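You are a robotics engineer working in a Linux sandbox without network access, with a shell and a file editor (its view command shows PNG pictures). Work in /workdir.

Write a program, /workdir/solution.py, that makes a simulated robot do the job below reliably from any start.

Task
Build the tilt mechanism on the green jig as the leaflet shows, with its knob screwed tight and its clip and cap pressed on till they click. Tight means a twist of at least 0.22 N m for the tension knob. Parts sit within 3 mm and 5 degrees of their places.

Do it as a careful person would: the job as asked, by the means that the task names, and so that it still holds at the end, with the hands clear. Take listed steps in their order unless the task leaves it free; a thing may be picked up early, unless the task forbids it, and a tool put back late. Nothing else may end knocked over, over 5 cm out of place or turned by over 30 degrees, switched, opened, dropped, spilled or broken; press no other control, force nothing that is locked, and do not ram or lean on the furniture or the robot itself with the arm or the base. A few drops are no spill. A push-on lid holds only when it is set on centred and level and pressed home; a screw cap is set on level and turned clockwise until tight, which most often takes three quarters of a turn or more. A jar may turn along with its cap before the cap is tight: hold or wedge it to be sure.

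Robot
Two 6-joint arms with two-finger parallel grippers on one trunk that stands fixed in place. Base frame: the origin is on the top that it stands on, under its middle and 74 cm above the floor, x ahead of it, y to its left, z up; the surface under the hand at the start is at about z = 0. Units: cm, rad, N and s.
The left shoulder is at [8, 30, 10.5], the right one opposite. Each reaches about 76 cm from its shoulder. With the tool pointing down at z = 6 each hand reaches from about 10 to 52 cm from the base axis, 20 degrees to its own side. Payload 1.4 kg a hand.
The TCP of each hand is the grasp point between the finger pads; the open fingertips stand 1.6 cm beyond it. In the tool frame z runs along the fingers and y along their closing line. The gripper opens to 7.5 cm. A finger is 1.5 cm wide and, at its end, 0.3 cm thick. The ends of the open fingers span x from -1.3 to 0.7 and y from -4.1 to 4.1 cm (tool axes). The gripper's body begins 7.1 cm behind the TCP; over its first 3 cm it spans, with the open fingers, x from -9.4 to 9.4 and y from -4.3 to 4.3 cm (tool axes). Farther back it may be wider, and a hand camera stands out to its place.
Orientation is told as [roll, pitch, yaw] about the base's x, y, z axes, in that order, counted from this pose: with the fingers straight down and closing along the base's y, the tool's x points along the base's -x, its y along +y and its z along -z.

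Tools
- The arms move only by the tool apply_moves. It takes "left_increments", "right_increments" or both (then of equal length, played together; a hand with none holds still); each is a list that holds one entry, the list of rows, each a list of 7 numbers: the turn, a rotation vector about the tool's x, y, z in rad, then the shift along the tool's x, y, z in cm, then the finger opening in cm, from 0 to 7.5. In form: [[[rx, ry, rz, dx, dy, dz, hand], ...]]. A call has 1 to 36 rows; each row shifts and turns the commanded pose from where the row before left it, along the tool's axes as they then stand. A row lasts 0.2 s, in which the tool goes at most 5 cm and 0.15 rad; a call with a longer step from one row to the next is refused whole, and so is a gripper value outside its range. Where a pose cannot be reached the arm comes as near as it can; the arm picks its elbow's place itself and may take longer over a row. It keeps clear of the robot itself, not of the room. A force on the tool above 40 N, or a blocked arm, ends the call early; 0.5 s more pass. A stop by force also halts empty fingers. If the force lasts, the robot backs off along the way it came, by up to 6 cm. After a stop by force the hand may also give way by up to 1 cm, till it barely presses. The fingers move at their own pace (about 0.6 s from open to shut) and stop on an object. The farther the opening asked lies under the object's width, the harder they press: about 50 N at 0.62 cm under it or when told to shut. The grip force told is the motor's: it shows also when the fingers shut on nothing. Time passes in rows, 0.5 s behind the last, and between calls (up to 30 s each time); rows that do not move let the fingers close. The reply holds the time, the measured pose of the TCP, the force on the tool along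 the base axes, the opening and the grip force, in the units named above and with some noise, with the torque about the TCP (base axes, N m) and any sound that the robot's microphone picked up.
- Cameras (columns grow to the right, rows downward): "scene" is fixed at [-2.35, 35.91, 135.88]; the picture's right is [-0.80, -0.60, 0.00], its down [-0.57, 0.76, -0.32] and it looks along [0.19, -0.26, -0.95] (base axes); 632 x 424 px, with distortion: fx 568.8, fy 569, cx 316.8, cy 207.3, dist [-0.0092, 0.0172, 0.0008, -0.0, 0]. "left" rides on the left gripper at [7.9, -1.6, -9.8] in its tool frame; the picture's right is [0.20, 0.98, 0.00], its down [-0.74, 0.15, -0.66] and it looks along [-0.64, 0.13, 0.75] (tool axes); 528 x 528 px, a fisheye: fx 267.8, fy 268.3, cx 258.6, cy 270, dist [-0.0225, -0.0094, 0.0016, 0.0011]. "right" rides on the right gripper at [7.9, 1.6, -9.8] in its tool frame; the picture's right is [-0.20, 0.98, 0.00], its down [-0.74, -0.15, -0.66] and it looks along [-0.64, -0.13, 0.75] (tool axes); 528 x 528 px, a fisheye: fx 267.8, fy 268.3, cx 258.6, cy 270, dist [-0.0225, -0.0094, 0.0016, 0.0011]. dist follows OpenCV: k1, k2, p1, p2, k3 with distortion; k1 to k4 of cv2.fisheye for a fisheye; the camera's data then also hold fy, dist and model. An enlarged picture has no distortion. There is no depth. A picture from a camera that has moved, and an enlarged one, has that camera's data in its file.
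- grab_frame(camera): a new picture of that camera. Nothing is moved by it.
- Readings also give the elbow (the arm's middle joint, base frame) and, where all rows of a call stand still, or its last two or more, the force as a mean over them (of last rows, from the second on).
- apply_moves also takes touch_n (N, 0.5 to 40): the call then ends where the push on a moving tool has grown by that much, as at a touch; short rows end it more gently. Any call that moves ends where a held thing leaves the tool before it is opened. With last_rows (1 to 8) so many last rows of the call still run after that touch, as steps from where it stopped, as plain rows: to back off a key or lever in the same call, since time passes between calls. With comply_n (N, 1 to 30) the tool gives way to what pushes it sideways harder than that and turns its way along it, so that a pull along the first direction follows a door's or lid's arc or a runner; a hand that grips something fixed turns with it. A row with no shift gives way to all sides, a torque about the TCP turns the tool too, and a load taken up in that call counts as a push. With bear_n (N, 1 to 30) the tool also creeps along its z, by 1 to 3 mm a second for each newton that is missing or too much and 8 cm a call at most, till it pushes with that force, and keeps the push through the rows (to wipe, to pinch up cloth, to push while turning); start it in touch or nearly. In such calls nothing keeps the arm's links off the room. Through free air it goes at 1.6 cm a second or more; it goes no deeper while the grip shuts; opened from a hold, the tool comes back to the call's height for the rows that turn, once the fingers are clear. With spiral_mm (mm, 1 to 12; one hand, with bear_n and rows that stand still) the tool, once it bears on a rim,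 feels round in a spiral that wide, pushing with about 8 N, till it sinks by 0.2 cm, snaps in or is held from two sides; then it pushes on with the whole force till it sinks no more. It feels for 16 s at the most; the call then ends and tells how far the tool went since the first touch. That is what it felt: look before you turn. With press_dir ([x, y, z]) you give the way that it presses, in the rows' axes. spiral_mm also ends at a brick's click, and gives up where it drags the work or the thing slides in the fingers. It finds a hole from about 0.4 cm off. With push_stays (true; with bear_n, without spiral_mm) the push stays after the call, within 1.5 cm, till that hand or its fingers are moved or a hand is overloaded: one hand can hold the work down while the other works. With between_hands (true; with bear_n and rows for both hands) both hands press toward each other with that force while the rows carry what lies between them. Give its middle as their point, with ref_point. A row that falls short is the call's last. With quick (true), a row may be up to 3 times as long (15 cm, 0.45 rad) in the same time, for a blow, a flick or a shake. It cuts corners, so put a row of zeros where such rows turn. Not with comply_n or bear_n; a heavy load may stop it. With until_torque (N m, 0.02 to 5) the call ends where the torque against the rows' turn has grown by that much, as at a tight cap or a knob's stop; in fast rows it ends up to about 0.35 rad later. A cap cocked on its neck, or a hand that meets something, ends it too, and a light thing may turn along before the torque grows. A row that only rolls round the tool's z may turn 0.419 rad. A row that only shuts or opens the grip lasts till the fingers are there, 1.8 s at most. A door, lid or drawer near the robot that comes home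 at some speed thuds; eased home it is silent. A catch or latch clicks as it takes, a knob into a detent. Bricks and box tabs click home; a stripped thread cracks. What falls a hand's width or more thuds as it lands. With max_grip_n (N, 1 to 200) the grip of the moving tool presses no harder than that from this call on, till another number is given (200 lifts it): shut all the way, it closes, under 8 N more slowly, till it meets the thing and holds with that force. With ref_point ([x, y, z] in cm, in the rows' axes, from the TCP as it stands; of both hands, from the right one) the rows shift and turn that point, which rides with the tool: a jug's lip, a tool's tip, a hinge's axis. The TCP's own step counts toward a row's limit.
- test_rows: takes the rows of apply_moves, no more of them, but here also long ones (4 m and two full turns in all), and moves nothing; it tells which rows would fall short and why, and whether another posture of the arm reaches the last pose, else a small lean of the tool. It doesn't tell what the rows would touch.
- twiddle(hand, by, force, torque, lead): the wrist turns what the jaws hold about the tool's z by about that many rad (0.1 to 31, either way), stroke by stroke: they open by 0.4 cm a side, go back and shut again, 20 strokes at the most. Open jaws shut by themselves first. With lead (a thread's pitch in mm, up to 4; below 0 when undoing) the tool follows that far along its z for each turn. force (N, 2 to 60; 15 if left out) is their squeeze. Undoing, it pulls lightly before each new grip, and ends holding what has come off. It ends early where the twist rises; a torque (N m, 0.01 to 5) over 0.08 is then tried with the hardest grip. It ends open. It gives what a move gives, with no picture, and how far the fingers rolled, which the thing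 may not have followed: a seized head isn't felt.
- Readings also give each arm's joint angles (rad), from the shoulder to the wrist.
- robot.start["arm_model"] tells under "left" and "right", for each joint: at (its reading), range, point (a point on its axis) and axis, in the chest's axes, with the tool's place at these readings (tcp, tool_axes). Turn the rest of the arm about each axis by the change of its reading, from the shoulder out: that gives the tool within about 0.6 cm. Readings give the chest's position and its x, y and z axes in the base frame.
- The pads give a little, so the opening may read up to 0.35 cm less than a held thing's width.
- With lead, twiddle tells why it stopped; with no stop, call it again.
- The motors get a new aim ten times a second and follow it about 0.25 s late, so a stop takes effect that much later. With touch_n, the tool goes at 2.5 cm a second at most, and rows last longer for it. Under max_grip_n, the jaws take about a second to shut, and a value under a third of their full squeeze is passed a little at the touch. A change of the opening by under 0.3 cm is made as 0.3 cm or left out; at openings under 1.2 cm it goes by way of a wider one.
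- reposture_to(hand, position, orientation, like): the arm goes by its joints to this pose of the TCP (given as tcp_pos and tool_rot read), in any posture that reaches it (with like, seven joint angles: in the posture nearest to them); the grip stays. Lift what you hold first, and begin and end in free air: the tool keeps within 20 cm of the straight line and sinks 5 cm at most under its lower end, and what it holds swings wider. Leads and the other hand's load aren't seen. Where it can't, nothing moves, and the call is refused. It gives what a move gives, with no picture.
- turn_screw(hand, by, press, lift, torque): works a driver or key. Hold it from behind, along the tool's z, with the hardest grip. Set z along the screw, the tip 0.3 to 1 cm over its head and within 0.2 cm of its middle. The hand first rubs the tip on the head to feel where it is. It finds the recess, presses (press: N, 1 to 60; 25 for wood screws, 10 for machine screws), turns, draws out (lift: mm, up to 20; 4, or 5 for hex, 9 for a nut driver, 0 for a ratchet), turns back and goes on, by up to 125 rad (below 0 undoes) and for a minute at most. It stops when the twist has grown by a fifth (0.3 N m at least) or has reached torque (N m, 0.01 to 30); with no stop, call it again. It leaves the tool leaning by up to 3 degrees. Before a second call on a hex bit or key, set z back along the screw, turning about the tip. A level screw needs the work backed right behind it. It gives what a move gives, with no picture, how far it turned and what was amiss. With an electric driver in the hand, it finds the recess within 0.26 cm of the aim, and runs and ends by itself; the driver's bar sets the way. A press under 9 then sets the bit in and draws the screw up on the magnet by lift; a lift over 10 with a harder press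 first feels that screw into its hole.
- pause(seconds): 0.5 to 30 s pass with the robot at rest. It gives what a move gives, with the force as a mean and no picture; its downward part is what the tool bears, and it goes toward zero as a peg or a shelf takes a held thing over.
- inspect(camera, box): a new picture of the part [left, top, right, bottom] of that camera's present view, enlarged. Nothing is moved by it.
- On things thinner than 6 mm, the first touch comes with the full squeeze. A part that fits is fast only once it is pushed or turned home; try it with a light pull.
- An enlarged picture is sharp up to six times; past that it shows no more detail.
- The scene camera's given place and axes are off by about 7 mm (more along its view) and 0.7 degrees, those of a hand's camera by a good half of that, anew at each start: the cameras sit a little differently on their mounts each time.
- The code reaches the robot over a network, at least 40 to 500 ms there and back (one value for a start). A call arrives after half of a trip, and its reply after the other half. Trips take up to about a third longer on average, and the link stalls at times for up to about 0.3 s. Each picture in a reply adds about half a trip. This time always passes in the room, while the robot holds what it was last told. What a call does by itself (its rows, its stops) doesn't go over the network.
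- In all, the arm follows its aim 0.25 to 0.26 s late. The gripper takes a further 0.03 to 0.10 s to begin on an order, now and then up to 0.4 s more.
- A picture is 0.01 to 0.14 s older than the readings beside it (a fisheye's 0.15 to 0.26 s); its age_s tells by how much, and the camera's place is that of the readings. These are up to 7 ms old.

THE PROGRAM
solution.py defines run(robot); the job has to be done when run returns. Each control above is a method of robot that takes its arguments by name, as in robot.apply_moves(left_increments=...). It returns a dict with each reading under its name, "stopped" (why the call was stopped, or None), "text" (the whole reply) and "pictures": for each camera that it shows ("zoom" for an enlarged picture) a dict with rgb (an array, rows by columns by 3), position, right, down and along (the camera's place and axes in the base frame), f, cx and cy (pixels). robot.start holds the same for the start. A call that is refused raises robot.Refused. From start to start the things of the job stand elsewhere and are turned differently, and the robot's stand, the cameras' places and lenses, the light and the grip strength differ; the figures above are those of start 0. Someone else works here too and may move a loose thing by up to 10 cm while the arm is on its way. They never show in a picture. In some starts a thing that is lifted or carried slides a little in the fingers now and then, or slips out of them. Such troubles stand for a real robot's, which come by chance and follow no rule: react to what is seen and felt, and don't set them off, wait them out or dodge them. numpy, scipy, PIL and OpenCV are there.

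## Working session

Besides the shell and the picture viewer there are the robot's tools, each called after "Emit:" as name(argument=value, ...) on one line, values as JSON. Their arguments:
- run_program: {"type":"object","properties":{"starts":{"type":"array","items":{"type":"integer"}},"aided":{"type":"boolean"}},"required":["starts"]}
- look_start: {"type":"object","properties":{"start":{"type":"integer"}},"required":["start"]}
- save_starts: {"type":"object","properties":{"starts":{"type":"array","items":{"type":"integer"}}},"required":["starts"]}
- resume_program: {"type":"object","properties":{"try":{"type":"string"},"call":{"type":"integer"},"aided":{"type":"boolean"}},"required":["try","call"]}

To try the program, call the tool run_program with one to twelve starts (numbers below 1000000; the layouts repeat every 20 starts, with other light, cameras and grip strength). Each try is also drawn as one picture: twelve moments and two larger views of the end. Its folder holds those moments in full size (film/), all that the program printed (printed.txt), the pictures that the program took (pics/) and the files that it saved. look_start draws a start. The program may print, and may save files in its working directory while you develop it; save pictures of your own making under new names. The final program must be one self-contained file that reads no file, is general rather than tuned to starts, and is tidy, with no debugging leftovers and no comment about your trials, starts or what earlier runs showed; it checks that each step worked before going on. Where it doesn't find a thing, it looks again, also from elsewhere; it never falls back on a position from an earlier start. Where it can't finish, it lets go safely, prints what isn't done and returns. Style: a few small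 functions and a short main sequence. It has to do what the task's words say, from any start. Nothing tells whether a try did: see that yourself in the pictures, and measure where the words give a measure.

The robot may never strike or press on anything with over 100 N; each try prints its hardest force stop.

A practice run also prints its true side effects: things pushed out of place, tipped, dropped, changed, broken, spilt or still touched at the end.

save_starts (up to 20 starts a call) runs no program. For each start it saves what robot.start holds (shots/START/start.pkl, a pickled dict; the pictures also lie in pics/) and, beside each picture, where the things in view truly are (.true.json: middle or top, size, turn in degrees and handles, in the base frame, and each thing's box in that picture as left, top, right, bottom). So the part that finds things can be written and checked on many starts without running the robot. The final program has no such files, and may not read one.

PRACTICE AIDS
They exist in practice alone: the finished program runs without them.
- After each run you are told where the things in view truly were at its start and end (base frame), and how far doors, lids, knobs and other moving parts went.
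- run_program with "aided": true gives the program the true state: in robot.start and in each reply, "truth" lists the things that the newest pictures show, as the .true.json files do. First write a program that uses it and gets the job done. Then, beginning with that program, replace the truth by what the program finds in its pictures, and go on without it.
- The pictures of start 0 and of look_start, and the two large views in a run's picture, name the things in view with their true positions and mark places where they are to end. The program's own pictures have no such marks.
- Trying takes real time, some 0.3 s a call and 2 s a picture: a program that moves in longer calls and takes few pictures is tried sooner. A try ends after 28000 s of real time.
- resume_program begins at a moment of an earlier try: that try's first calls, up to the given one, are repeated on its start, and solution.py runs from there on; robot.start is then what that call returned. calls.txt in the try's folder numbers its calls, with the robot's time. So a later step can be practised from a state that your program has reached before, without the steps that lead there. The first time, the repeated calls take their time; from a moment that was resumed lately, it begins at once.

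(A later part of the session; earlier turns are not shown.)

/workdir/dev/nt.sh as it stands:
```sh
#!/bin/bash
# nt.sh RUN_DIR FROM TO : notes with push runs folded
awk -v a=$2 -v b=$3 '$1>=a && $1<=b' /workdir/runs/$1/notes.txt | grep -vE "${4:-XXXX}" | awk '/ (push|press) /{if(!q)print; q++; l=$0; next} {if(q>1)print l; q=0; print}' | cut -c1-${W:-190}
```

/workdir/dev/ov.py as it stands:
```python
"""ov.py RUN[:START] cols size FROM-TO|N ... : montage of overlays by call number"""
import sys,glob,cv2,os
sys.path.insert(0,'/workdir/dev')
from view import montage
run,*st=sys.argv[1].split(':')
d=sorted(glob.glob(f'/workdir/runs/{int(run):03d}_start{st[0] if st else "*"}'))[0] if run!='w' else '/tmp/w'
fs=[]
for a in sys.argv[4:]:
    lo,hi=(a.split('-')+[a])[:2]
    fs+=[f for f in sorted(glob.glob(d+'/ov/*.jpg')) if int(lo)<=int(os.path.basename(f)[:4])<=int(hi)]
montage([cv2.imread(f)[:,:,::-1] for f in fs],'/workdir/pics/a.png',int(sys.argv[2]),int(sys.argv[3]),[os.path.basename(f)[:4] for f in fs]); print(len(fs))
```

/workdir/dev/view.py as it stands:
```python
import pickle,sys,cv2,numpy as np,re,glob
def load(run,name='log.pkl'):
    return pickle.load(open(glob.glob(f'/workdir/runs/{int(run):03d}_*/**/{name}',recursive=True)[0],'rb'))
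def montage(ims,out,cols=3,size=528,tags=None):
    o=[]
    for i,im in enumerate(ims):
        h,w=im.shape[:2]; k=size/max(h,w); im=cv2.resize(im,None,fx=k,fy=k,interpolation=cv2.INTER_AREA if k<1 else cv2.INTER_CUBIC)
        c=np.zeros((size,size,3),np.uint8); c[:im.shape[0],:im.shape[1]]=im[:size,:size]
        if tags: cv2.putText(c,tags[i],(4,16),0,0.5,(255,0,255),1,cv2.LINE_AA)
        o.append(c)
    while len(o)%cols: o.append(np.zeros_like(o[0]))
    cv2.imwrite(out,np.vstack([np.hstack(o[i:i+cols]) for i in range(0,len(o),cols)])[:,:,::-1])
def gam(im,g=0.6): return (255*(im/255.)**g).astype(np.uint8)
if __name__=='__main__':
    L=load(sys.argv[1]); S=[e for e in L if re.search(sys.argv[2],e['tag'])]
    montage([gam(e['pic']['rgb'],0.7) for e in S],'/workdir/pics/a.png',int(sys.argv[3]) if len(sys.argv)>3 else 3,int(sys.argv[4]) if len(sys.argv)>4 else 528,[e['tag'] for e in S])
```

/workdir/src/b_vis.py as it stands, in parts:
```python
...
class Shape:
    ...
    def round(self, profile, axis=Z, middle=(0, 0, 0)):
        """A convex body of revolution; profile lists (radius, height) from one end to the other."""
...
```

```bash
cd /workdir/runs; python3 - <<'E'
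import glob,re,collections,numpy as np
D=collections.defaultdict(list)
for f in sorted(glob.glob('0[12]*_start*/notes.txt')):
    if int(f[:3])<15: continue
    sc=None
    for l in open(f):
        m=re.match(r'\s*\d+ guess (.*?) (-?\d\.\d+) \[',l)
        if m: sc=float(m.group(2)); continue
        m=re.match(r'\s*\d+ examine (.*?) (scene|left|right) (\d\.\d+) (\d+\.?\d*) \[(.*?)\] \S+ (RIGHT|WRONG) (\S+)',l)
        if m:
            D[m.group(1),m.group(2)=='scene',m.group(6)].append((sc if sc is not None else -1,float(m.group(3)),f[:12],m.group(5),m.group(7))); sc=None
for k in sorted({k[:2] for k in D}):
    R=D[k+('RIGHT',)]; W=D[k+('WRONG',)]
    r=np.array([x[:2] for x in R]); 
    rs=r[r[:,0]>0,0]
    print(k,'RIGHT n',len(R),'share pct',np.percentile(r[:,1],[0,5,20,50]).round(2),'score pct',np.percentile(rs,[0,5,20,50]).round(2) if len(rs) else None,'| WRONG n',len(W),[(x[0],x[1],x[4]) for x in sorted(W,key=lambda x:-x[1])[:6]])
E
```

```text
('height lever', False) RIGHT n 102 share pct [0.46 0.5  0.57 0.62] score pct [0.42 0.43 0.45 0.5 ] | WRONG n 38 [(0.27, 0.53, '12.30'), (0.26, 0.51, '11.89'), (0.32, 0.49, '35.18'), (0.3, 0.49, '28.81'), (0.24, 0.49, '40.13'), (0.32, 0.46, '87.94')]
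('height lever', True) RIGHT n 40 share pct [0.45 0.46 0.49 0.56] score pct [0.26 0.4  0.43 0.46] | WRONG n 113 [(0.32, 0.67, '89.71'), (0.4, 0.62, '5.21'), (0.3, 0.49, '66.43'), (0.3, 0.48, '91.41'), (0.3, 0.45, '89.30'), (0.35, 0.43, '86.41')]
('knob cap', False) RIGHT n 18 share pct [0.45 0.51 0.74 0.8 ] score pct [0.37 0.38 0.41 0.46] | WRONG n 4 [(-1, 0.85, '12.84'), (0.11, 0.51, '46.93'), (0.1, 0.36, '49.12'), (-1, 0.03, '4.31')]
('knob cap', True) RIGHT n 41 share pct [0.   0.11 0.57 0.89] score pct [0.41 0.47 0.62 0.68] | WRONG n 0 []
('pin clip', False) RIGHT n 41 share pct [0.19 0.32 0.53 0.62] score pct [0.12 0.26 0.38 0.46] | WRONG n 12 [(0.34, 0.5, '3.20'), (0.5, 0.49, '2.62'), (0.42, 0.48, '2.36'), (0.45, 0.47, '2.49'), (0.4, 0.45, '4.47'), (0.33, 0.4, '2.87')]
('pin clip', True) RIGHT n 42 share pct [0.27 0.36 0.43 0.52] score pct [0.39 0.42 0.49 0.54] | WRONG n 2 [(0.42, 0.58, '2.79'), (0.51, 0.45, '2.09')]
('pivot pin', False) RIGHT n 26 share pct [0.74 0.75 0.77 0.8 ] score pct [0.17 0.18 0.23 0.32] | WRONG n 0 []
('pivot pin', True) RIGHT n 44 share pct [0.39 0.73 0.74 0.77] score pct [0.15 0.27 0.33 0.36] | WRONG n 2 [(0.15, 0.3, '6.48'), (0.13, 0.15, '77.04')]
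('rocker housing', False) RIGHT n 65 share pct [0.37 0.43 0.73 0.81] score pct [0.25 0.26 0.35 0.48] | WRONG n 9 [(0.25, 0.53, '8.06'), (0.36, 0.41, '6.59'), (-1, 0.4, '9.63'), (0.41, 0.34, '5.28'), (-1, 0.29, '7.77'), (0.16, 0.29, '3.52')]
('rocker housing', True) RIGHT n 46 share pct [0.49 0.55 0.79 0.85] score pct [0.22 0.47 0.65 0.72] | WRONG n 17 [(0.27, 0.61, '7.70'), (0.15, 0.55, '93.84'), (0.3, 0.52, '7.24'), (0.36, 0.29, '81.05'), (0.26, 0.28, '22.27'), (0.35, 0.28, '81.05')]
('rubber stop', False) RIGHT n 39 share pct [0.75 0.77 0.83 0.9 ] score pct [0.66 0.66 0.66 0.66] | WRONG n 17 [(0.18, 0.83, '33.91'), (0.17, 0.56, '50.53'), (0.13, 0.47, '28.04'), (0.12, 0.46, '21.84'), (0.14, 0.39, '13.49'), (-1, 0.39, '11.22')]
('rubber stop', True) RIGHT n 43 share pct [0.06 0.09 0.58 0.82] score pct [0.52 0.56 0.61 0.66] | WRONG n 19 [(0.18, 0.42, '22.28'), (0.14, 0.35, '103.26'), (0.38, 0.34, '41.31'), (0.14, 0.31, '101.52'), (0.14, 0.3, '19.72'), (0.36, 0.29, '35.21')]
('spring cup', False) RIGHT n 117 share pct [0.37 0.41 0.44 0.52] score pct [0.29 0.3  0.32 0.35] | WRONG n 19 [(0.2, 0.39, '44.24'), (0.18, 0.34, '48.40'), (0.25, 0.34, '48.54'), (0.16, 0.3, '48.35'), (0.24, 0.24, '50.54'), (0.17, 0.23, '33.63')]
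('spring cup', True) RIGHT n 86 share pct [0.05 0.4  0.73 0.76] score pct [0.31 0.52 0.6  0.62] | WRONG n 65 [(0.45, 0.46, '92.48'), (0.46, 0.44, '92.48'), (0.45, 0.44, '92.57'), (0.62, 0.44, '12.25'), (0.45, 0.43, '55.52'), (0.37, 0.43, '89.26')]
('tension knob', False) RIGHT n 50 share pct [0.5  0.53 0.58 0.62] score pct [0.2  0.23 0.31 0.37] | WRONG n 12 [(0.48, 0.27, '104.12'), (0.45, 0.24, '104.69'), (0.37, 0.17, '78.78'), (0.12, 0.17, '101.52'), (0.23, 0.16, '105.38'), (0.23, 0.16, '108.50')]
('tension knob', True) RIGHT n 40 share pct [0.45 0.46 0.51 0.55] score pct [0.38 0.48 0.62 0.69] | WRONG n 81 [(0.22, 0.41, '69.10'), (0.43, 0.38, '107.98'), (0.45, 0.34, '80.97'), (0.44, 0.34, '110.41'), (0.38, 0.34, '60.77'), (0.29, 0.34, '72.09')]
('tension spring', False) RIGHT n 68 share pct [0.11 0.15 0.2  0.34] score pct [0.15 0.16 0.25 0.36] | WRONG n 0 []
('tension spring', True) RIGHT n 49 share pct [0.09 0.26 0.34 0.66] score pct [0.19 0.35 0.51 0.6 ] | WRONG n 0 []
('thrust disc', False) RIGHT n 16 share pct [0.77 0.84 0.92 0.97] score pct [0.12 0.15 0.26 0.46] | WRONG n 63 [(0.1, 0.46, '47.65'), (0.1, 0.46, '64.25'), (0.1, 0.45, '47.05'), (0.1, 0.4, '47.59'), (0.18, 0.38, '85.41'), (0.1, 0.38, '47.45')]
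('thrust disc', True) RIGHT n 42 share pct [0.09 0.17 0.79 0.89] score pct [0.57 0.66 0.73 0.78] | WRONG n 16 [(0.26, 0.46, '41.48'), (0.15, 0.46, '34.87'), (0.14, 0.45, '21.52'), (0.27, 0.43, '41.76'), (0.14, 0.41, '21.72'), (0.27, 0.41, '41.43')]
```

```bash
cd /workdir; python3 dev/ov.py 28:148 3 420 664 671 682 699 707; W=170 dev/nt.sh 028_start148 671 699 "XXX"; grep " push " runs/028_start148/notes.txt | awk '$1>=682 && $1<=699' | cut -c1-150
```

```text
6
 671    refit 0.58 75.53 [-0.21 0.85 0.29 0.06 0.04 -0.06] slid 0.71 89.00 [-0.74 -1.65 0.30 0.03 0.10 0.03] TAKEN
 671 CHECKPOINT pin clip held
 672 PECK pin clip [0.00 0.00 0.00]
 676    jig 0.79 65.48 [0.10 0.45 0.08 0.20 -0.02 0.02]
 676    refit 0.71 153.23 [0.09 0.25 -0.42 -0.03 -0.05 -0.05] slid 0.80 175.66 [-0.06 1.27 -0.48 0.04 -0.06 -0.20] TAKEN
 676 align miss [0.36 -0.82 -0.19 0.30 0.06 -0.48] est-true [-0.10 0.06 0.15] tilt 3
 682    jig 0.83 67.72 [0.23 0.67 0.12 0.28 -0.03 0.06]
 682    refit 0.82 181.58 [-0.10 0.07 -0.03 0.00 0.00 -0.02] slid 0.78 190.96 [-0.34 0.47 -0.22 0.01 0.00 -0.02] 
 682 align miss [0.11 -0.04 -0.09 0.13 -0.04 0.13] est-true [-0.18 0.16 0.15] tilt 2
 682    push 4.56 lag 0.00 off [-0.11 0.04 0.09 -0.08 0.01 4.57] [2.50 -2.30 -0.20] 2.28
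 698    push 2.39 lag 0.42 off [-0.24 -1.45 0.05 0.53 -0.07 2.38] [-5.10 3.00 1.20] 2.28
 699 PECK pin clip [0.00 0.00 0.00]
 682    push 4.56 lag 0.00 off [-0.11 0.04 0.09 -0.08 0.01 4.57] [2.50 -2.30 -0.20] 2.28
 683    push 4.52 lag 0.16 off [-0.11 0.04 0.09 -0.08 -0.00 4.53] [1.00 -0.10 0.90] 2.28
 684    push 4.38 lag 0.21 off [-0.10 0.16 -0.03 -0.09 -0.14 4.38] [0.40 0.10 1.70] 2.28
 685    push 4.11 lag 0.13 off [0.01 -0.21 0.05 0.10 0.13 4.11] [3.10 -4.30 0.50] 2.28
 686    push 3.95 lag 0.16 off [0.01 -0.27 -0.01 0.07 0.09 3.95] [-0.30 -1.00 1.80] 2.28
 687    push 3.59 lag 0.19 off [-0.06 -0.26 -0.10 0.12 0.01 3.59] [0.40 -1.00 1.90] 2.28
 688    push 3.28 lag 0.23 off [0.01 -0.32 -0.12 0.02 0.05 3.28] [0.80 -1.20 2.10] 2.28
 689    push 3.04 lag 0.31 off [-0.06 -0.32 -0.16 0.10 0.06 3.04] [-1.20 -0.10 1.50] 2.28
 690    push 2.70 lag 0.20 off [0.01 -0.32 -0.06 0.11 0.04 2.70] [-0.50 -0.10 1.40] 2.28
 691    push 2.46 lag 0.31 off [0.01 -0.32 -0.12 0.09 -0.01 2.46] [-0.80 -0.50 1.90] 2.28
 692    push 2.42 lag 0.48 off [-0.27 -0.70 -0.16 0.23 -0.11 2.42] [0.00 0.10 2.50] 2.28
 693    push 2.38 lag 0.42 off [0.02 -1.19 -0.25 0.49 -0.15 2.37] [-2.30 1.60 2.40] 2.28
 694    push 2.38 lag 0.42 off [0.16 -1.43 0.05 0.56 -0.08 2.38] [1.40 -2.90 3.60] 2.28
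 695    push 2.45 lag 0.48 off [-0.17 -1.40 -0.08 0.49 -0.08 2.44] [-2.70 2.20 -1.40] 2.28
 696    push 2.39 lag 0.42 off [-0.39 -1.39 -0.36 0.53 -0.23 2.39] [2.40 -1.00 2.60] 2.28
 697    push 2.41 lag 0.46 off [0.02 -1.19 0.09 0.67 -0.05 2.40] [1.90 -2.00 2.80] 2.28
 698    push 2.39 lag 0.42 off [-0.24 -1.45 0.05 0.53 -0.07 2.38] [-5.10 3.00 1.20] 2.28
```

View /workdir/pics/a.png

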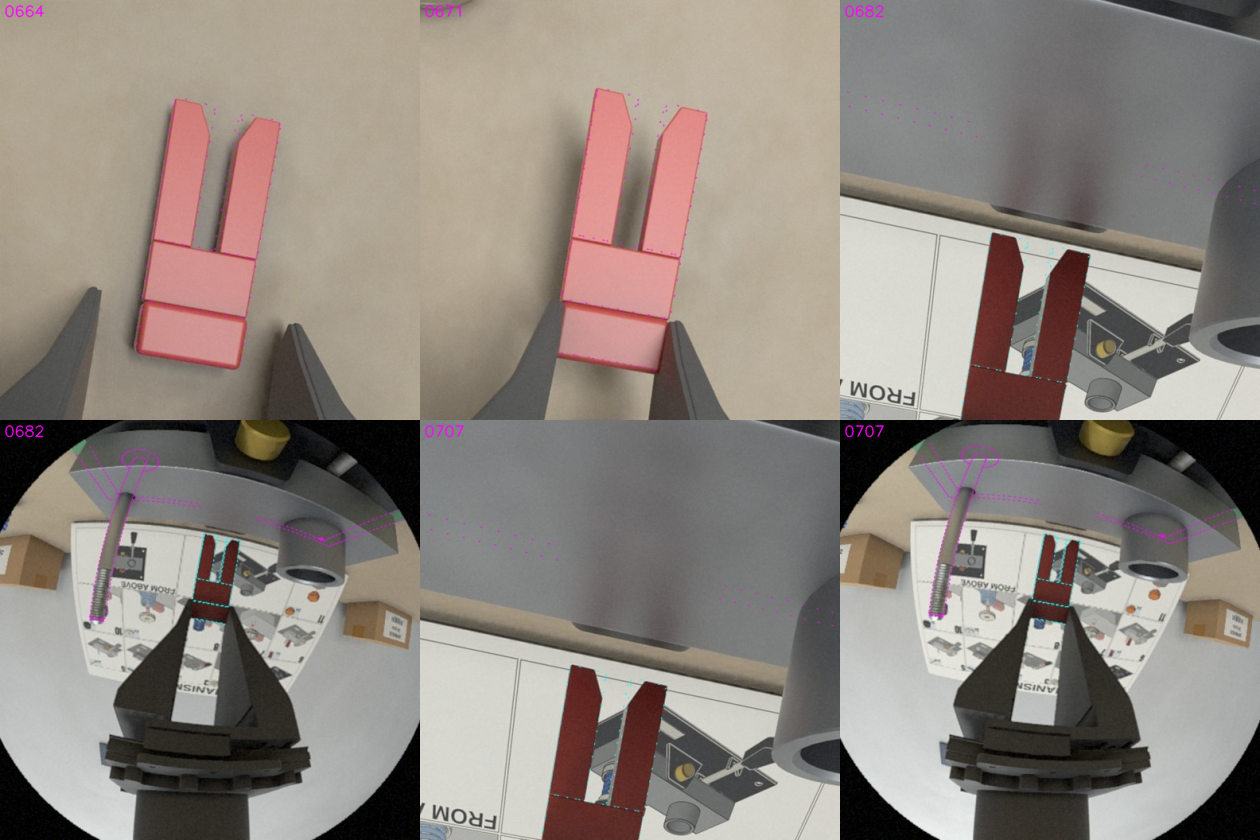

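```bash
cd /workdir; awk '$1>=1255 && $1<=1285' runs/028_start148/notes.txt | cut -c1-170 | grep -v "refit" | head -40; cd runs; python3 - <<'E'
import glob,re,collections,numpy as np
D=collections.defaultdict(list)
for f in sorted(glob.glob('0[12]*_start*/notes.txt')):
    if int(f[:3])<18: continue
    for l in open(f):
        m=re.match(r'\s*\d+ CONFIRM (.*?) (\d\.\d+) \[(.*?)\] ?(.*)',l)
        if m: D[m.group(1)].append((float(m.group(2)),np.array(m.group(3).split(),float),f[:12],m.group(4)))
for k,v in D.items():
    s=np.array([x[0] for x in v]); o=np.array([x[1] for x in v])
    print(k,len(v),'share',np.percentile(s,[0,5,20,50]).round(2),'|off| max',np.abs(o).max(0).round(2),'90%',np.percentile(np.abs(o),90,axis=0).round(2))
print(collections.Counter(x[3].split(']')[0] for x in D['pivot pin']))
E
```

```text
1255    push 3.44 lag 0.11 off [-0.16 -0.19 -0.02 0.05 -0.01 3.44] [-1.20 0.30 2.20] 2.28
1256    push 2.99 lag 0.10 off [-0.09 -0.07 0.07 0.05 -0.03 2.99] [-0.70 -0.80 2.40] 2.28
1257    push 2.56 lag 0.11 off [-0.12 -0.07 0.08 0.08 0.01 2.56] [0.90 -1.20 1.60] 2.28
1258    push 2.25 lag 0.23 off [-0.10 -0.18 0.07 0.08 -0.07 2.25] [0.30 0.40 4.30] 2.28
1259    push 2.13 lag 0.41 off [-0.20 -0.63 0.27 0.25 -0.04 2.13] [-2.00 0.20 7.10] 2.28
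1260    push 2.15 lag 0.42 off [-0.09 -0.99 0.24 0.47 -0.02 2.15] [-1.40 1.00 4.30] 2.28
1261    push 2.21 lag 0.47 off [-0.05 -1.27 0.46 0.49 -0.03 2.21] [2.00 -1.60 2.00] 2.28
1262    push 2.21 lag 0.46 off [-0.17 -1.27 0.27 0.49 -0.04 2.20] [-4.40 3.50 -0.10] 2.28
1263    push 2.24 lag 0.49 off [-0.56 -1.36 0.20 0.52 -0.19 2.24] [-0.70 2.00 0.10] 2.28
1264    push 2.19 lag 0.44 off [-0.25 -1.38 0.57 0.67 -0.00 2.19] [1.90 -2.00 3.30] 2.28
1265    push 1.81 lag 0.10 off [-0.19 -0.52 0.27 0.25 -0.00 1.81] [0.90 -1.60 -0.10] 2.28
1266    push 1.29 lag 0.05 off [-0.03 -0.18 0.17 0.11 0.03 1.29] [2.80 -2.40 1.70] 2.28
1266    press 0.00 1.79 lag 0.01 off [0.00 0.00 0.00 0.00 0.00 0.00] [2.80 -2.40 1.70] 2.28
1267    press 0.22 1.79 lag 0.08 off [-0.01 -0.11 0.00 -0.06 0.01 -0.22] [0.40 -0.30 1.60] 2.28
1268    press 0.58 1.79 lag 0.01 off [0.00 0.00 -0.11 -0.12 0.01 -0.58] [-1.00 0.50 2.70] 2.28
1269    press 0.89 1.79 lag 0.01 off [-0.06 0.01 0.02 -0.07 0.03 -0.89] [-0.50 -0.80 1.50] 2.28
1270    press 1.15 1.79 lag 0.04 off [-0.06 0.01 0.02 -0.05 0.07 -1.15] [-0.40 -0.40 2.30] 2.28
1271    press 1.36 1.79 lag 0.13 off [-0.17 -0.16 -0.07 0.04 -0.03 -1.36] [1.10 -0.40 2.80] 2.28
1272    press 1.41 1.79 lag 0.36 off [-0.43 -0.66 0.01 0.17 -0.13 -1.41] [-0.20 1.20 3.50] 2.28
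1273    press 1.46 1.79 lag 0.59 off [-0.70 -1.45 0.08 0.51 -0.20 -1.46] [-2.20 0.00 6.40] 2.28
1274    press 1.48 1.79 lag 0.86 off [-0.97 -1.96 0.10 0.66 -0.21 -1.48] [-2.20 0.30 7.90] 2.28
1275    press 1.52 1.79 lag 1.10 off [-1.22 -2.63 0.28 0.82 -0.27 -1.52] [-2.80 -0.30 8.30] 2.28
1276    press 1.56 1.79 lag 1.34 off [-1.33 -3.03 0.37 0.85 -0.28 -1.56] [-3.90 2.20 10.90] 2.28
1277    press 1.61 1.79 lag 1.58 off [-1.34 -3.55 0.43 1.00 -0.31 -1.61] [-6.90 1.20 13.00] 2.28
1278    press 1.66 1.79 lag 1.82 off [-1.48 -4.23 0.64 1.22 -0.37 -1.66] [-7.20 0.90 14.50] 2.28
1279    press 1.70 1.79 lag 2.07 off [-1.52 -4.69 0.83 1.34 -0.36 -1.70] [-7.30 0.50 14.30] 2.28
1280    press 1.75 1.79 lag 2.30 off [-1.66 -5.60 0.92 1.60 -0.40 -1.75] [-9.20 2.20 15.20] 2.28
1284    jig 0.85 56.04 [0.10 -0.08 0.33 0.29 -0.23 0.11]
1284 FED pin clip 0.10 False [-1.30 -5.38 1.17 2.80 -0.60 0.11] TRUE [6.40 -1.10 4.10] yaw 91.0 tilt 3
rubber stop 31 share [0.96 0.96 0.97 0.98] |off| max [0.25 0.64 0.   0.17 0.13 0.11] 90% [0.18 0.37 0.   0.12 0.11 0.1 ]
height lever 28 share [0.53 0.61 0.66 0.72] |off| max [1.13 2.25 0.52 0.27 0.23 0.24] 90% [0.3  1.99 0.37 0.19 0.14 0.2 ]
rocker housing 26 share [0.81 0.84 0.88 0.89] |off| max [0.44 0.71 1.16 0.27 0.31 0.37] 90% [0.19 0.56 0.49 0.16 0.18 0.26]
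pivot pin 23 share [0.69 0.71 0.72 0.75] |off| max [0.02 1.45 0.82 0.5  0.22 0.15] 90% [0.   0.41 0.59 0.39 0.2  0.13]
pin clip 21 share [0.42 0.58 0.67 0.76] |off| max [0.11 0.09 2.58 1.02 0.51 0.25] 90% [0.07 0.07 1.98 0.17 0.25 0.2 ]
spring cup 18 share [0.81 0.82 0.86 0.9 ] |off| max [0.59 1.13 0.01 0.2  0.13 0.27] 90% [0.29 0.48 0.   0.18 0.07 0.21]
tension spring 16 share [0.34 0.41 0.61 0.68] |off| max [0.56 0.36 0.   0.49 0.3  0.16] 90% [0.22 0.26 0.   0.46 0.23 0.13]
thrust disc 15 share [0.88 0.91 0.93 0.95] |off| max [0.46 0.48 0.   0.26 0.16 0.22] 90% [0.32 0.45 0.   0.17 0.12 0.2 ]
tension knob 12 share [0.28 0.3  0.35 0.4 ] |off| max [ 0.99  0.21 12.73  0.35  0.37  0.21] 90% [0.59 0.15 7.3  0.3  0.24 0.18]
knob cap 13 share [0.47 0.64 0.82 0.84] |off| max [0.32 0.23 0.   0.16 0.23 0.41] 90% [0.27 0.2  0.   0.11 0.18 0.4 ]
Counter({'TRUE [-0.10 -0.50 3.90': 5, 'TRUE [0.10 -0.50 3.90': 5, 'TRUE [-0.10 -0.60 3.90': 3, 'TRUE [0.00 -0.50 3.90': 3, 'TRUE [-0.20 -0.50 3.90': 3, 'TRUE [-0.20 -0.60 3.90': 2, 'TRUE [-0.20 -0.40 3.90': 1, 'TRUE [0.20 -0.50 3.90': 1})
```

```bash
cd /workdir/runs; python3 - <<'E'
import glob,re,collections,numpy as np
for name in ('pin clip','knob cap','pivot pin'):
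  print('==',name)
  for f in sorted(glob.glob('0[12]*_start*/notes.txt')):
    if int(f[:3])<22: continue
    last=None; pecks=0; lean=None
    for l in open(f):
        if ' press ' in l: last=l
        if ' plan '+name in l: lean=l.split()[8]
        if 'PECK '+name in l: pecks+=1
        if 'FED '+name in l:
            t=last.split()
            print(f[:12],'lean',lean,'pecks',pecks,' '.join(t[2:13]),l.split('FED '+name)[1][:12]); pecks=0
E
```

```text
== pin clip
023_start120 lean 0.45 pecks 1 1.49 1.82 lag 0.87 off [0.36 -0.79 0.02 0.03 0.01 -1.49]  0.01 True [
023_start121 lean 0.55 pecks 1 1.79 2.06 lag 0.81 off [0.35 -0.38 -0.31 -0.10 -0.01 -1.79]  0.08 True [
023_start122 lean 0.25 pecks 1 1.75 2.04 lag 0.82 off [-0.10 -0.52 -0.04 -0.08 0.07 -1.75]  0.02 True [
023_start124 lean 0.45 pecks 1 1.88 2.01 lag 0.99 off [0.42 -0.83 0.35 0.01 0.06 -1.88]  -0.03 True 
023_start127 lean 0.45 pecks 1 1.70 1.93 lag 0.89 off [0.25 -0.52 -0.04 -0.09 -0.05 -1.70]  -0.02 True 
025_start128 lean 0.55 pecks 2 1.80 2.06 lag 0.77 off [0.18 -0.35 -0.10 0.06 -0.00 -1.80]  0.13 True [
025_start131 lean 0.45 pecks 1 1.78 2.01 lag 0.83 off [-0.83 -0.40 0.02 0.01 -0.04 -1.78]  -0.01 True 
025_start132 lean 0.45 pecks 1 1.95 1.74 lag 1.47 off [-1.20 -0.30 0.41 -0.24 -0.15 -1.95]  0.19 False 
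025_start134 lean 0.55 pecks 1 1.25 1.67 lag 0.97 off [-1.07 0.30 -0.01 -0.16 -0.05 -1.25]  0.08 True [
025_start136 lean 0.55 pecks 1 1.59 1.85 lag 0.52 off [-0.08 -0.29 -0.01 0.07 0.04 -1.59]  0.00 True [
025_start139 lean 0.45 pecks 1 1.79 2.03 lag 0.83 off [0.59 -0.67 0.15 -0.03 -0.01 -1.79]  0.07 True [
026_start146 lean 0.65 pecks 2 1.67 1.69 lag 1.25 off [-0.22 -1.00 0.30 -0.03 -0.12 -1.67]  0.04 True [
026_start158 lean 0.35 pecks 1 1.65 1.84 lag 0.95 off [0.32 -0.43 0.04 -0.11 -0.03 -1.65]  0.04 True [
027_start140 lean 0.35 pecks 1 1.55 1.69 lag 1.02 off [0.33 -0.67 0.01 -0.01 0.04 -1.55]  -0.04 True 
027_start141 lean 0.65 pecks 1 1.80 2.03 lag 0.99 off [-0.12 -1.20 0.02 0.04 -0.12 -1.80]  0.07 True [
027_start142 lean 0.25 pecks 1 1.71 1.90 lag 0.69 off [0.01 -0.51 -0.01 0.00 0.14 -1.71]  -0.07 True 
028_start144 lean 0.45 pecks 2 1.44 1.80 lag 0.97 off [0.09 -0.64 0.17 0.11 -0.14 -1.44]  -0.02 True 
028_start145 lean 0.45 pecks 1 1.76 1.99 lag 1.06 off [-0.06 -0.51 -0.05 0.09 0.06 -1.76]  -0.03 True 
028_start148 lean 0.95 pecks 23 1.75 1.79 lag 2.30 off [-1.66 -5.60 0.92 1.60 -0.40 -1.75]  0.10 False 
== knob cap
023_start120 lean 0.45 pecks 1 0.41 0.77 lag 0.50 off [0.25 -0.38 -0.05 -0.01 0.03 -0.41]  0.01 True [
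023_start121 lean 0.45 pecks 1 0.40 0.72 lag 0.64 off [-0.62 -0.74 0.03 0.01 0.01 -0.40]  0.03 True [
023_start122 lean 0.45 pecks 1 0.52 0.88 lag 0.51 off [-0.64 -0.73 0.03 -0.03 0.07 -0.52]  0.03 True [
023_start124 lean 0.55 pecks 1 0.28 0.75 lag 0.70 off [-0.83 -0.82 -0.04 0.00 0.02 -0.28]  0.26 False 
023_start124 lean 0.45 pecks 1 0.47 0.80 lag 0.48 off [0.55 -0.60 -0.19 -0.02 0.01 -0.47]  0.04 True [
023_start127 lean 0.45 pecks 1 0.38 0.68 lag 0.61 off [0.48 -0.64 0.05 0.01 -0.02 -0.38]  -0.01 True 
025_start128 lean 0.45 pecks 1 0.76 0.64 lag 1.38 off [-0.78 -1.27 -0.12 -0.11 -0.08 -0.76]  0.17 False 
025_start134 lean 0.45 pecks 1 0.52 0.79 lag 1.06 off [0.72 -0.96 0.07 0.00 0.05 -0.52]  0.10 True [
026_start146 lean 0.45 pecks 1 0.43 0.60 lag 1.30 off [1.13 -1.10 0.03 -0.10 -0.03 -0.43]  0.20 False 
026_start158 lean 0.55 pecks 1 0.50 0.70 lag 1.38 off [-1.41 -1.24 0.02 -0.02 0.05 -0.50]  0.17 False 
028_start144 lean 0.45 pecks 1 0.37 0.79 lag 0.40 off [0.45 -0.66 -0.06 -0.01 0.01 -0.37]  0.04 True [
028_start145 lean 0.45 pecks 1 0.72 0.71 lag 1.01 off [-0.94 -0.99 -0.14 -0.07 -0.06 -0.72]  0.26 False 
== pivot pin
023_start120 lean 0.45 pecks 1 0.05 0.38 lag 0.56 off [-0.21 0.91 0.17 0.05 -0.05 -0.01]  0.02 False 
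023_start121 lean 0.45 pecks 1 0.05 0.60 lag 0.76 off [0.02 0.81 0.03 0.05 0.04 -0.03]  0.21 False 
023_start122 lean 0.45 pecks 1 0.04 0.49 lag 0.62 off [-0.01 0.47 0.02 0.04 -0.04 -0.03]  0.08 False 
023_start124 lean 0.45 pecks 1 0.02 0.43 lag 0.64 off [-0.02 0.57 0.04 0.02 -0.02 0.03]  0.04 False 
023_start126 lean 0.45 pecks 4 0.00 0.67 lag 0.54 off [0.00 0.00 0.00 0.00 0.00 0.00]  0.26 False 
023_start127 lean 0.45 pecks 1 0.03 0.64 lag 0.75 off [-0.10 0.22 0.18 0.03 -0.02 -0.03]  0.16 False 
025_start128 lean 0.45 pecks 1 0.04 0.76 lag 1.23 off [0.02 0.39 -0.12 0.04 0.02 -0.03]  0.38 False 
025_start130 lean 0.55 pecks 1 0.16 0.49 lag 1.29 off [0.12 1.66 -0.20 0.16 0.08 -0.08]  0.04 False 
025_start131 lean 0.45 pecks 1 0.06 0.50 lag 1.35 off [0.01 1.10 -0.19 0.06 0.06 0.04]  0.11 False 
025_start132 lean 0.45 pecks 1 0.04 0.76 lag 1.27 off [0.18 0.52 0.04 0.04 0.03 -0.02]  0.45 False 
025_start134 lean 0.45 pecks 1 0.11 0.51 lag 1.30 off [0.00 1.84 -0.49 0.11 0.05 -0.01]  0.09 False 
025_start136 lean 0.45 pecks 2 0.03 0.57 lag 1.23 off [0.13 1.98 -0.32 0.03 0.08 -0.01]  0.20 False 
025_start139 lean 0.45 pecks 1 0.03 0.67 lag 1.24 off [-0.12 0.22 0.13 0.03 -0.02 -0.03]  0.29 False 
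026_start146 lean 0.45 pecks 1 0.28 0.70 lag 1.40 off [-0.14 1.57 0.31 0.28 -0.06 0.02]  0.17 False 
026_start158 lean 0.45 pecks 1 0.09 0.56 lag 1.39 off [-0.41 1.73 0.31 0.09 -0.04 0.05]  0.16 False 
027_start140 lean 0.45 pecks 1 0.10 0.64 lag 1.22 off [0.10 0.40 0.16 0.10 -0.01 -0.04]  0.27 False 
027_start141 lean 0.55 pecks 1 0.20 0.42 lag 1.37 off [-0.34 1.98 0.29 0.20 -0.08 -0.00]  0.02 False 
027_start142 lean 0.45 pecks 1 0.09 0.60 lag 1.34 off [-0.13 1.31 0.25 0.09 -0.08 -0.03]  0.26 False 
028_start144 lean 0.45 pecks 1 0.06 0.70 lag 1.20 off [-0.19 0.29 0.02 0.06 -0.04 0.03]  0.32 False 
028_start145 lean 0.55 pecks 2 0.23 0.40 lag 1.26 off [-0.35 1.47 0.28 0.23 -0.10 -0.01]  0.00 False 
028_start148 lean 0.45 pecks 1 0.03 0.68 lag 1.29 off [0.07 0.28 -0.10 0.03 0.02 0.01]  0.24 False 
```

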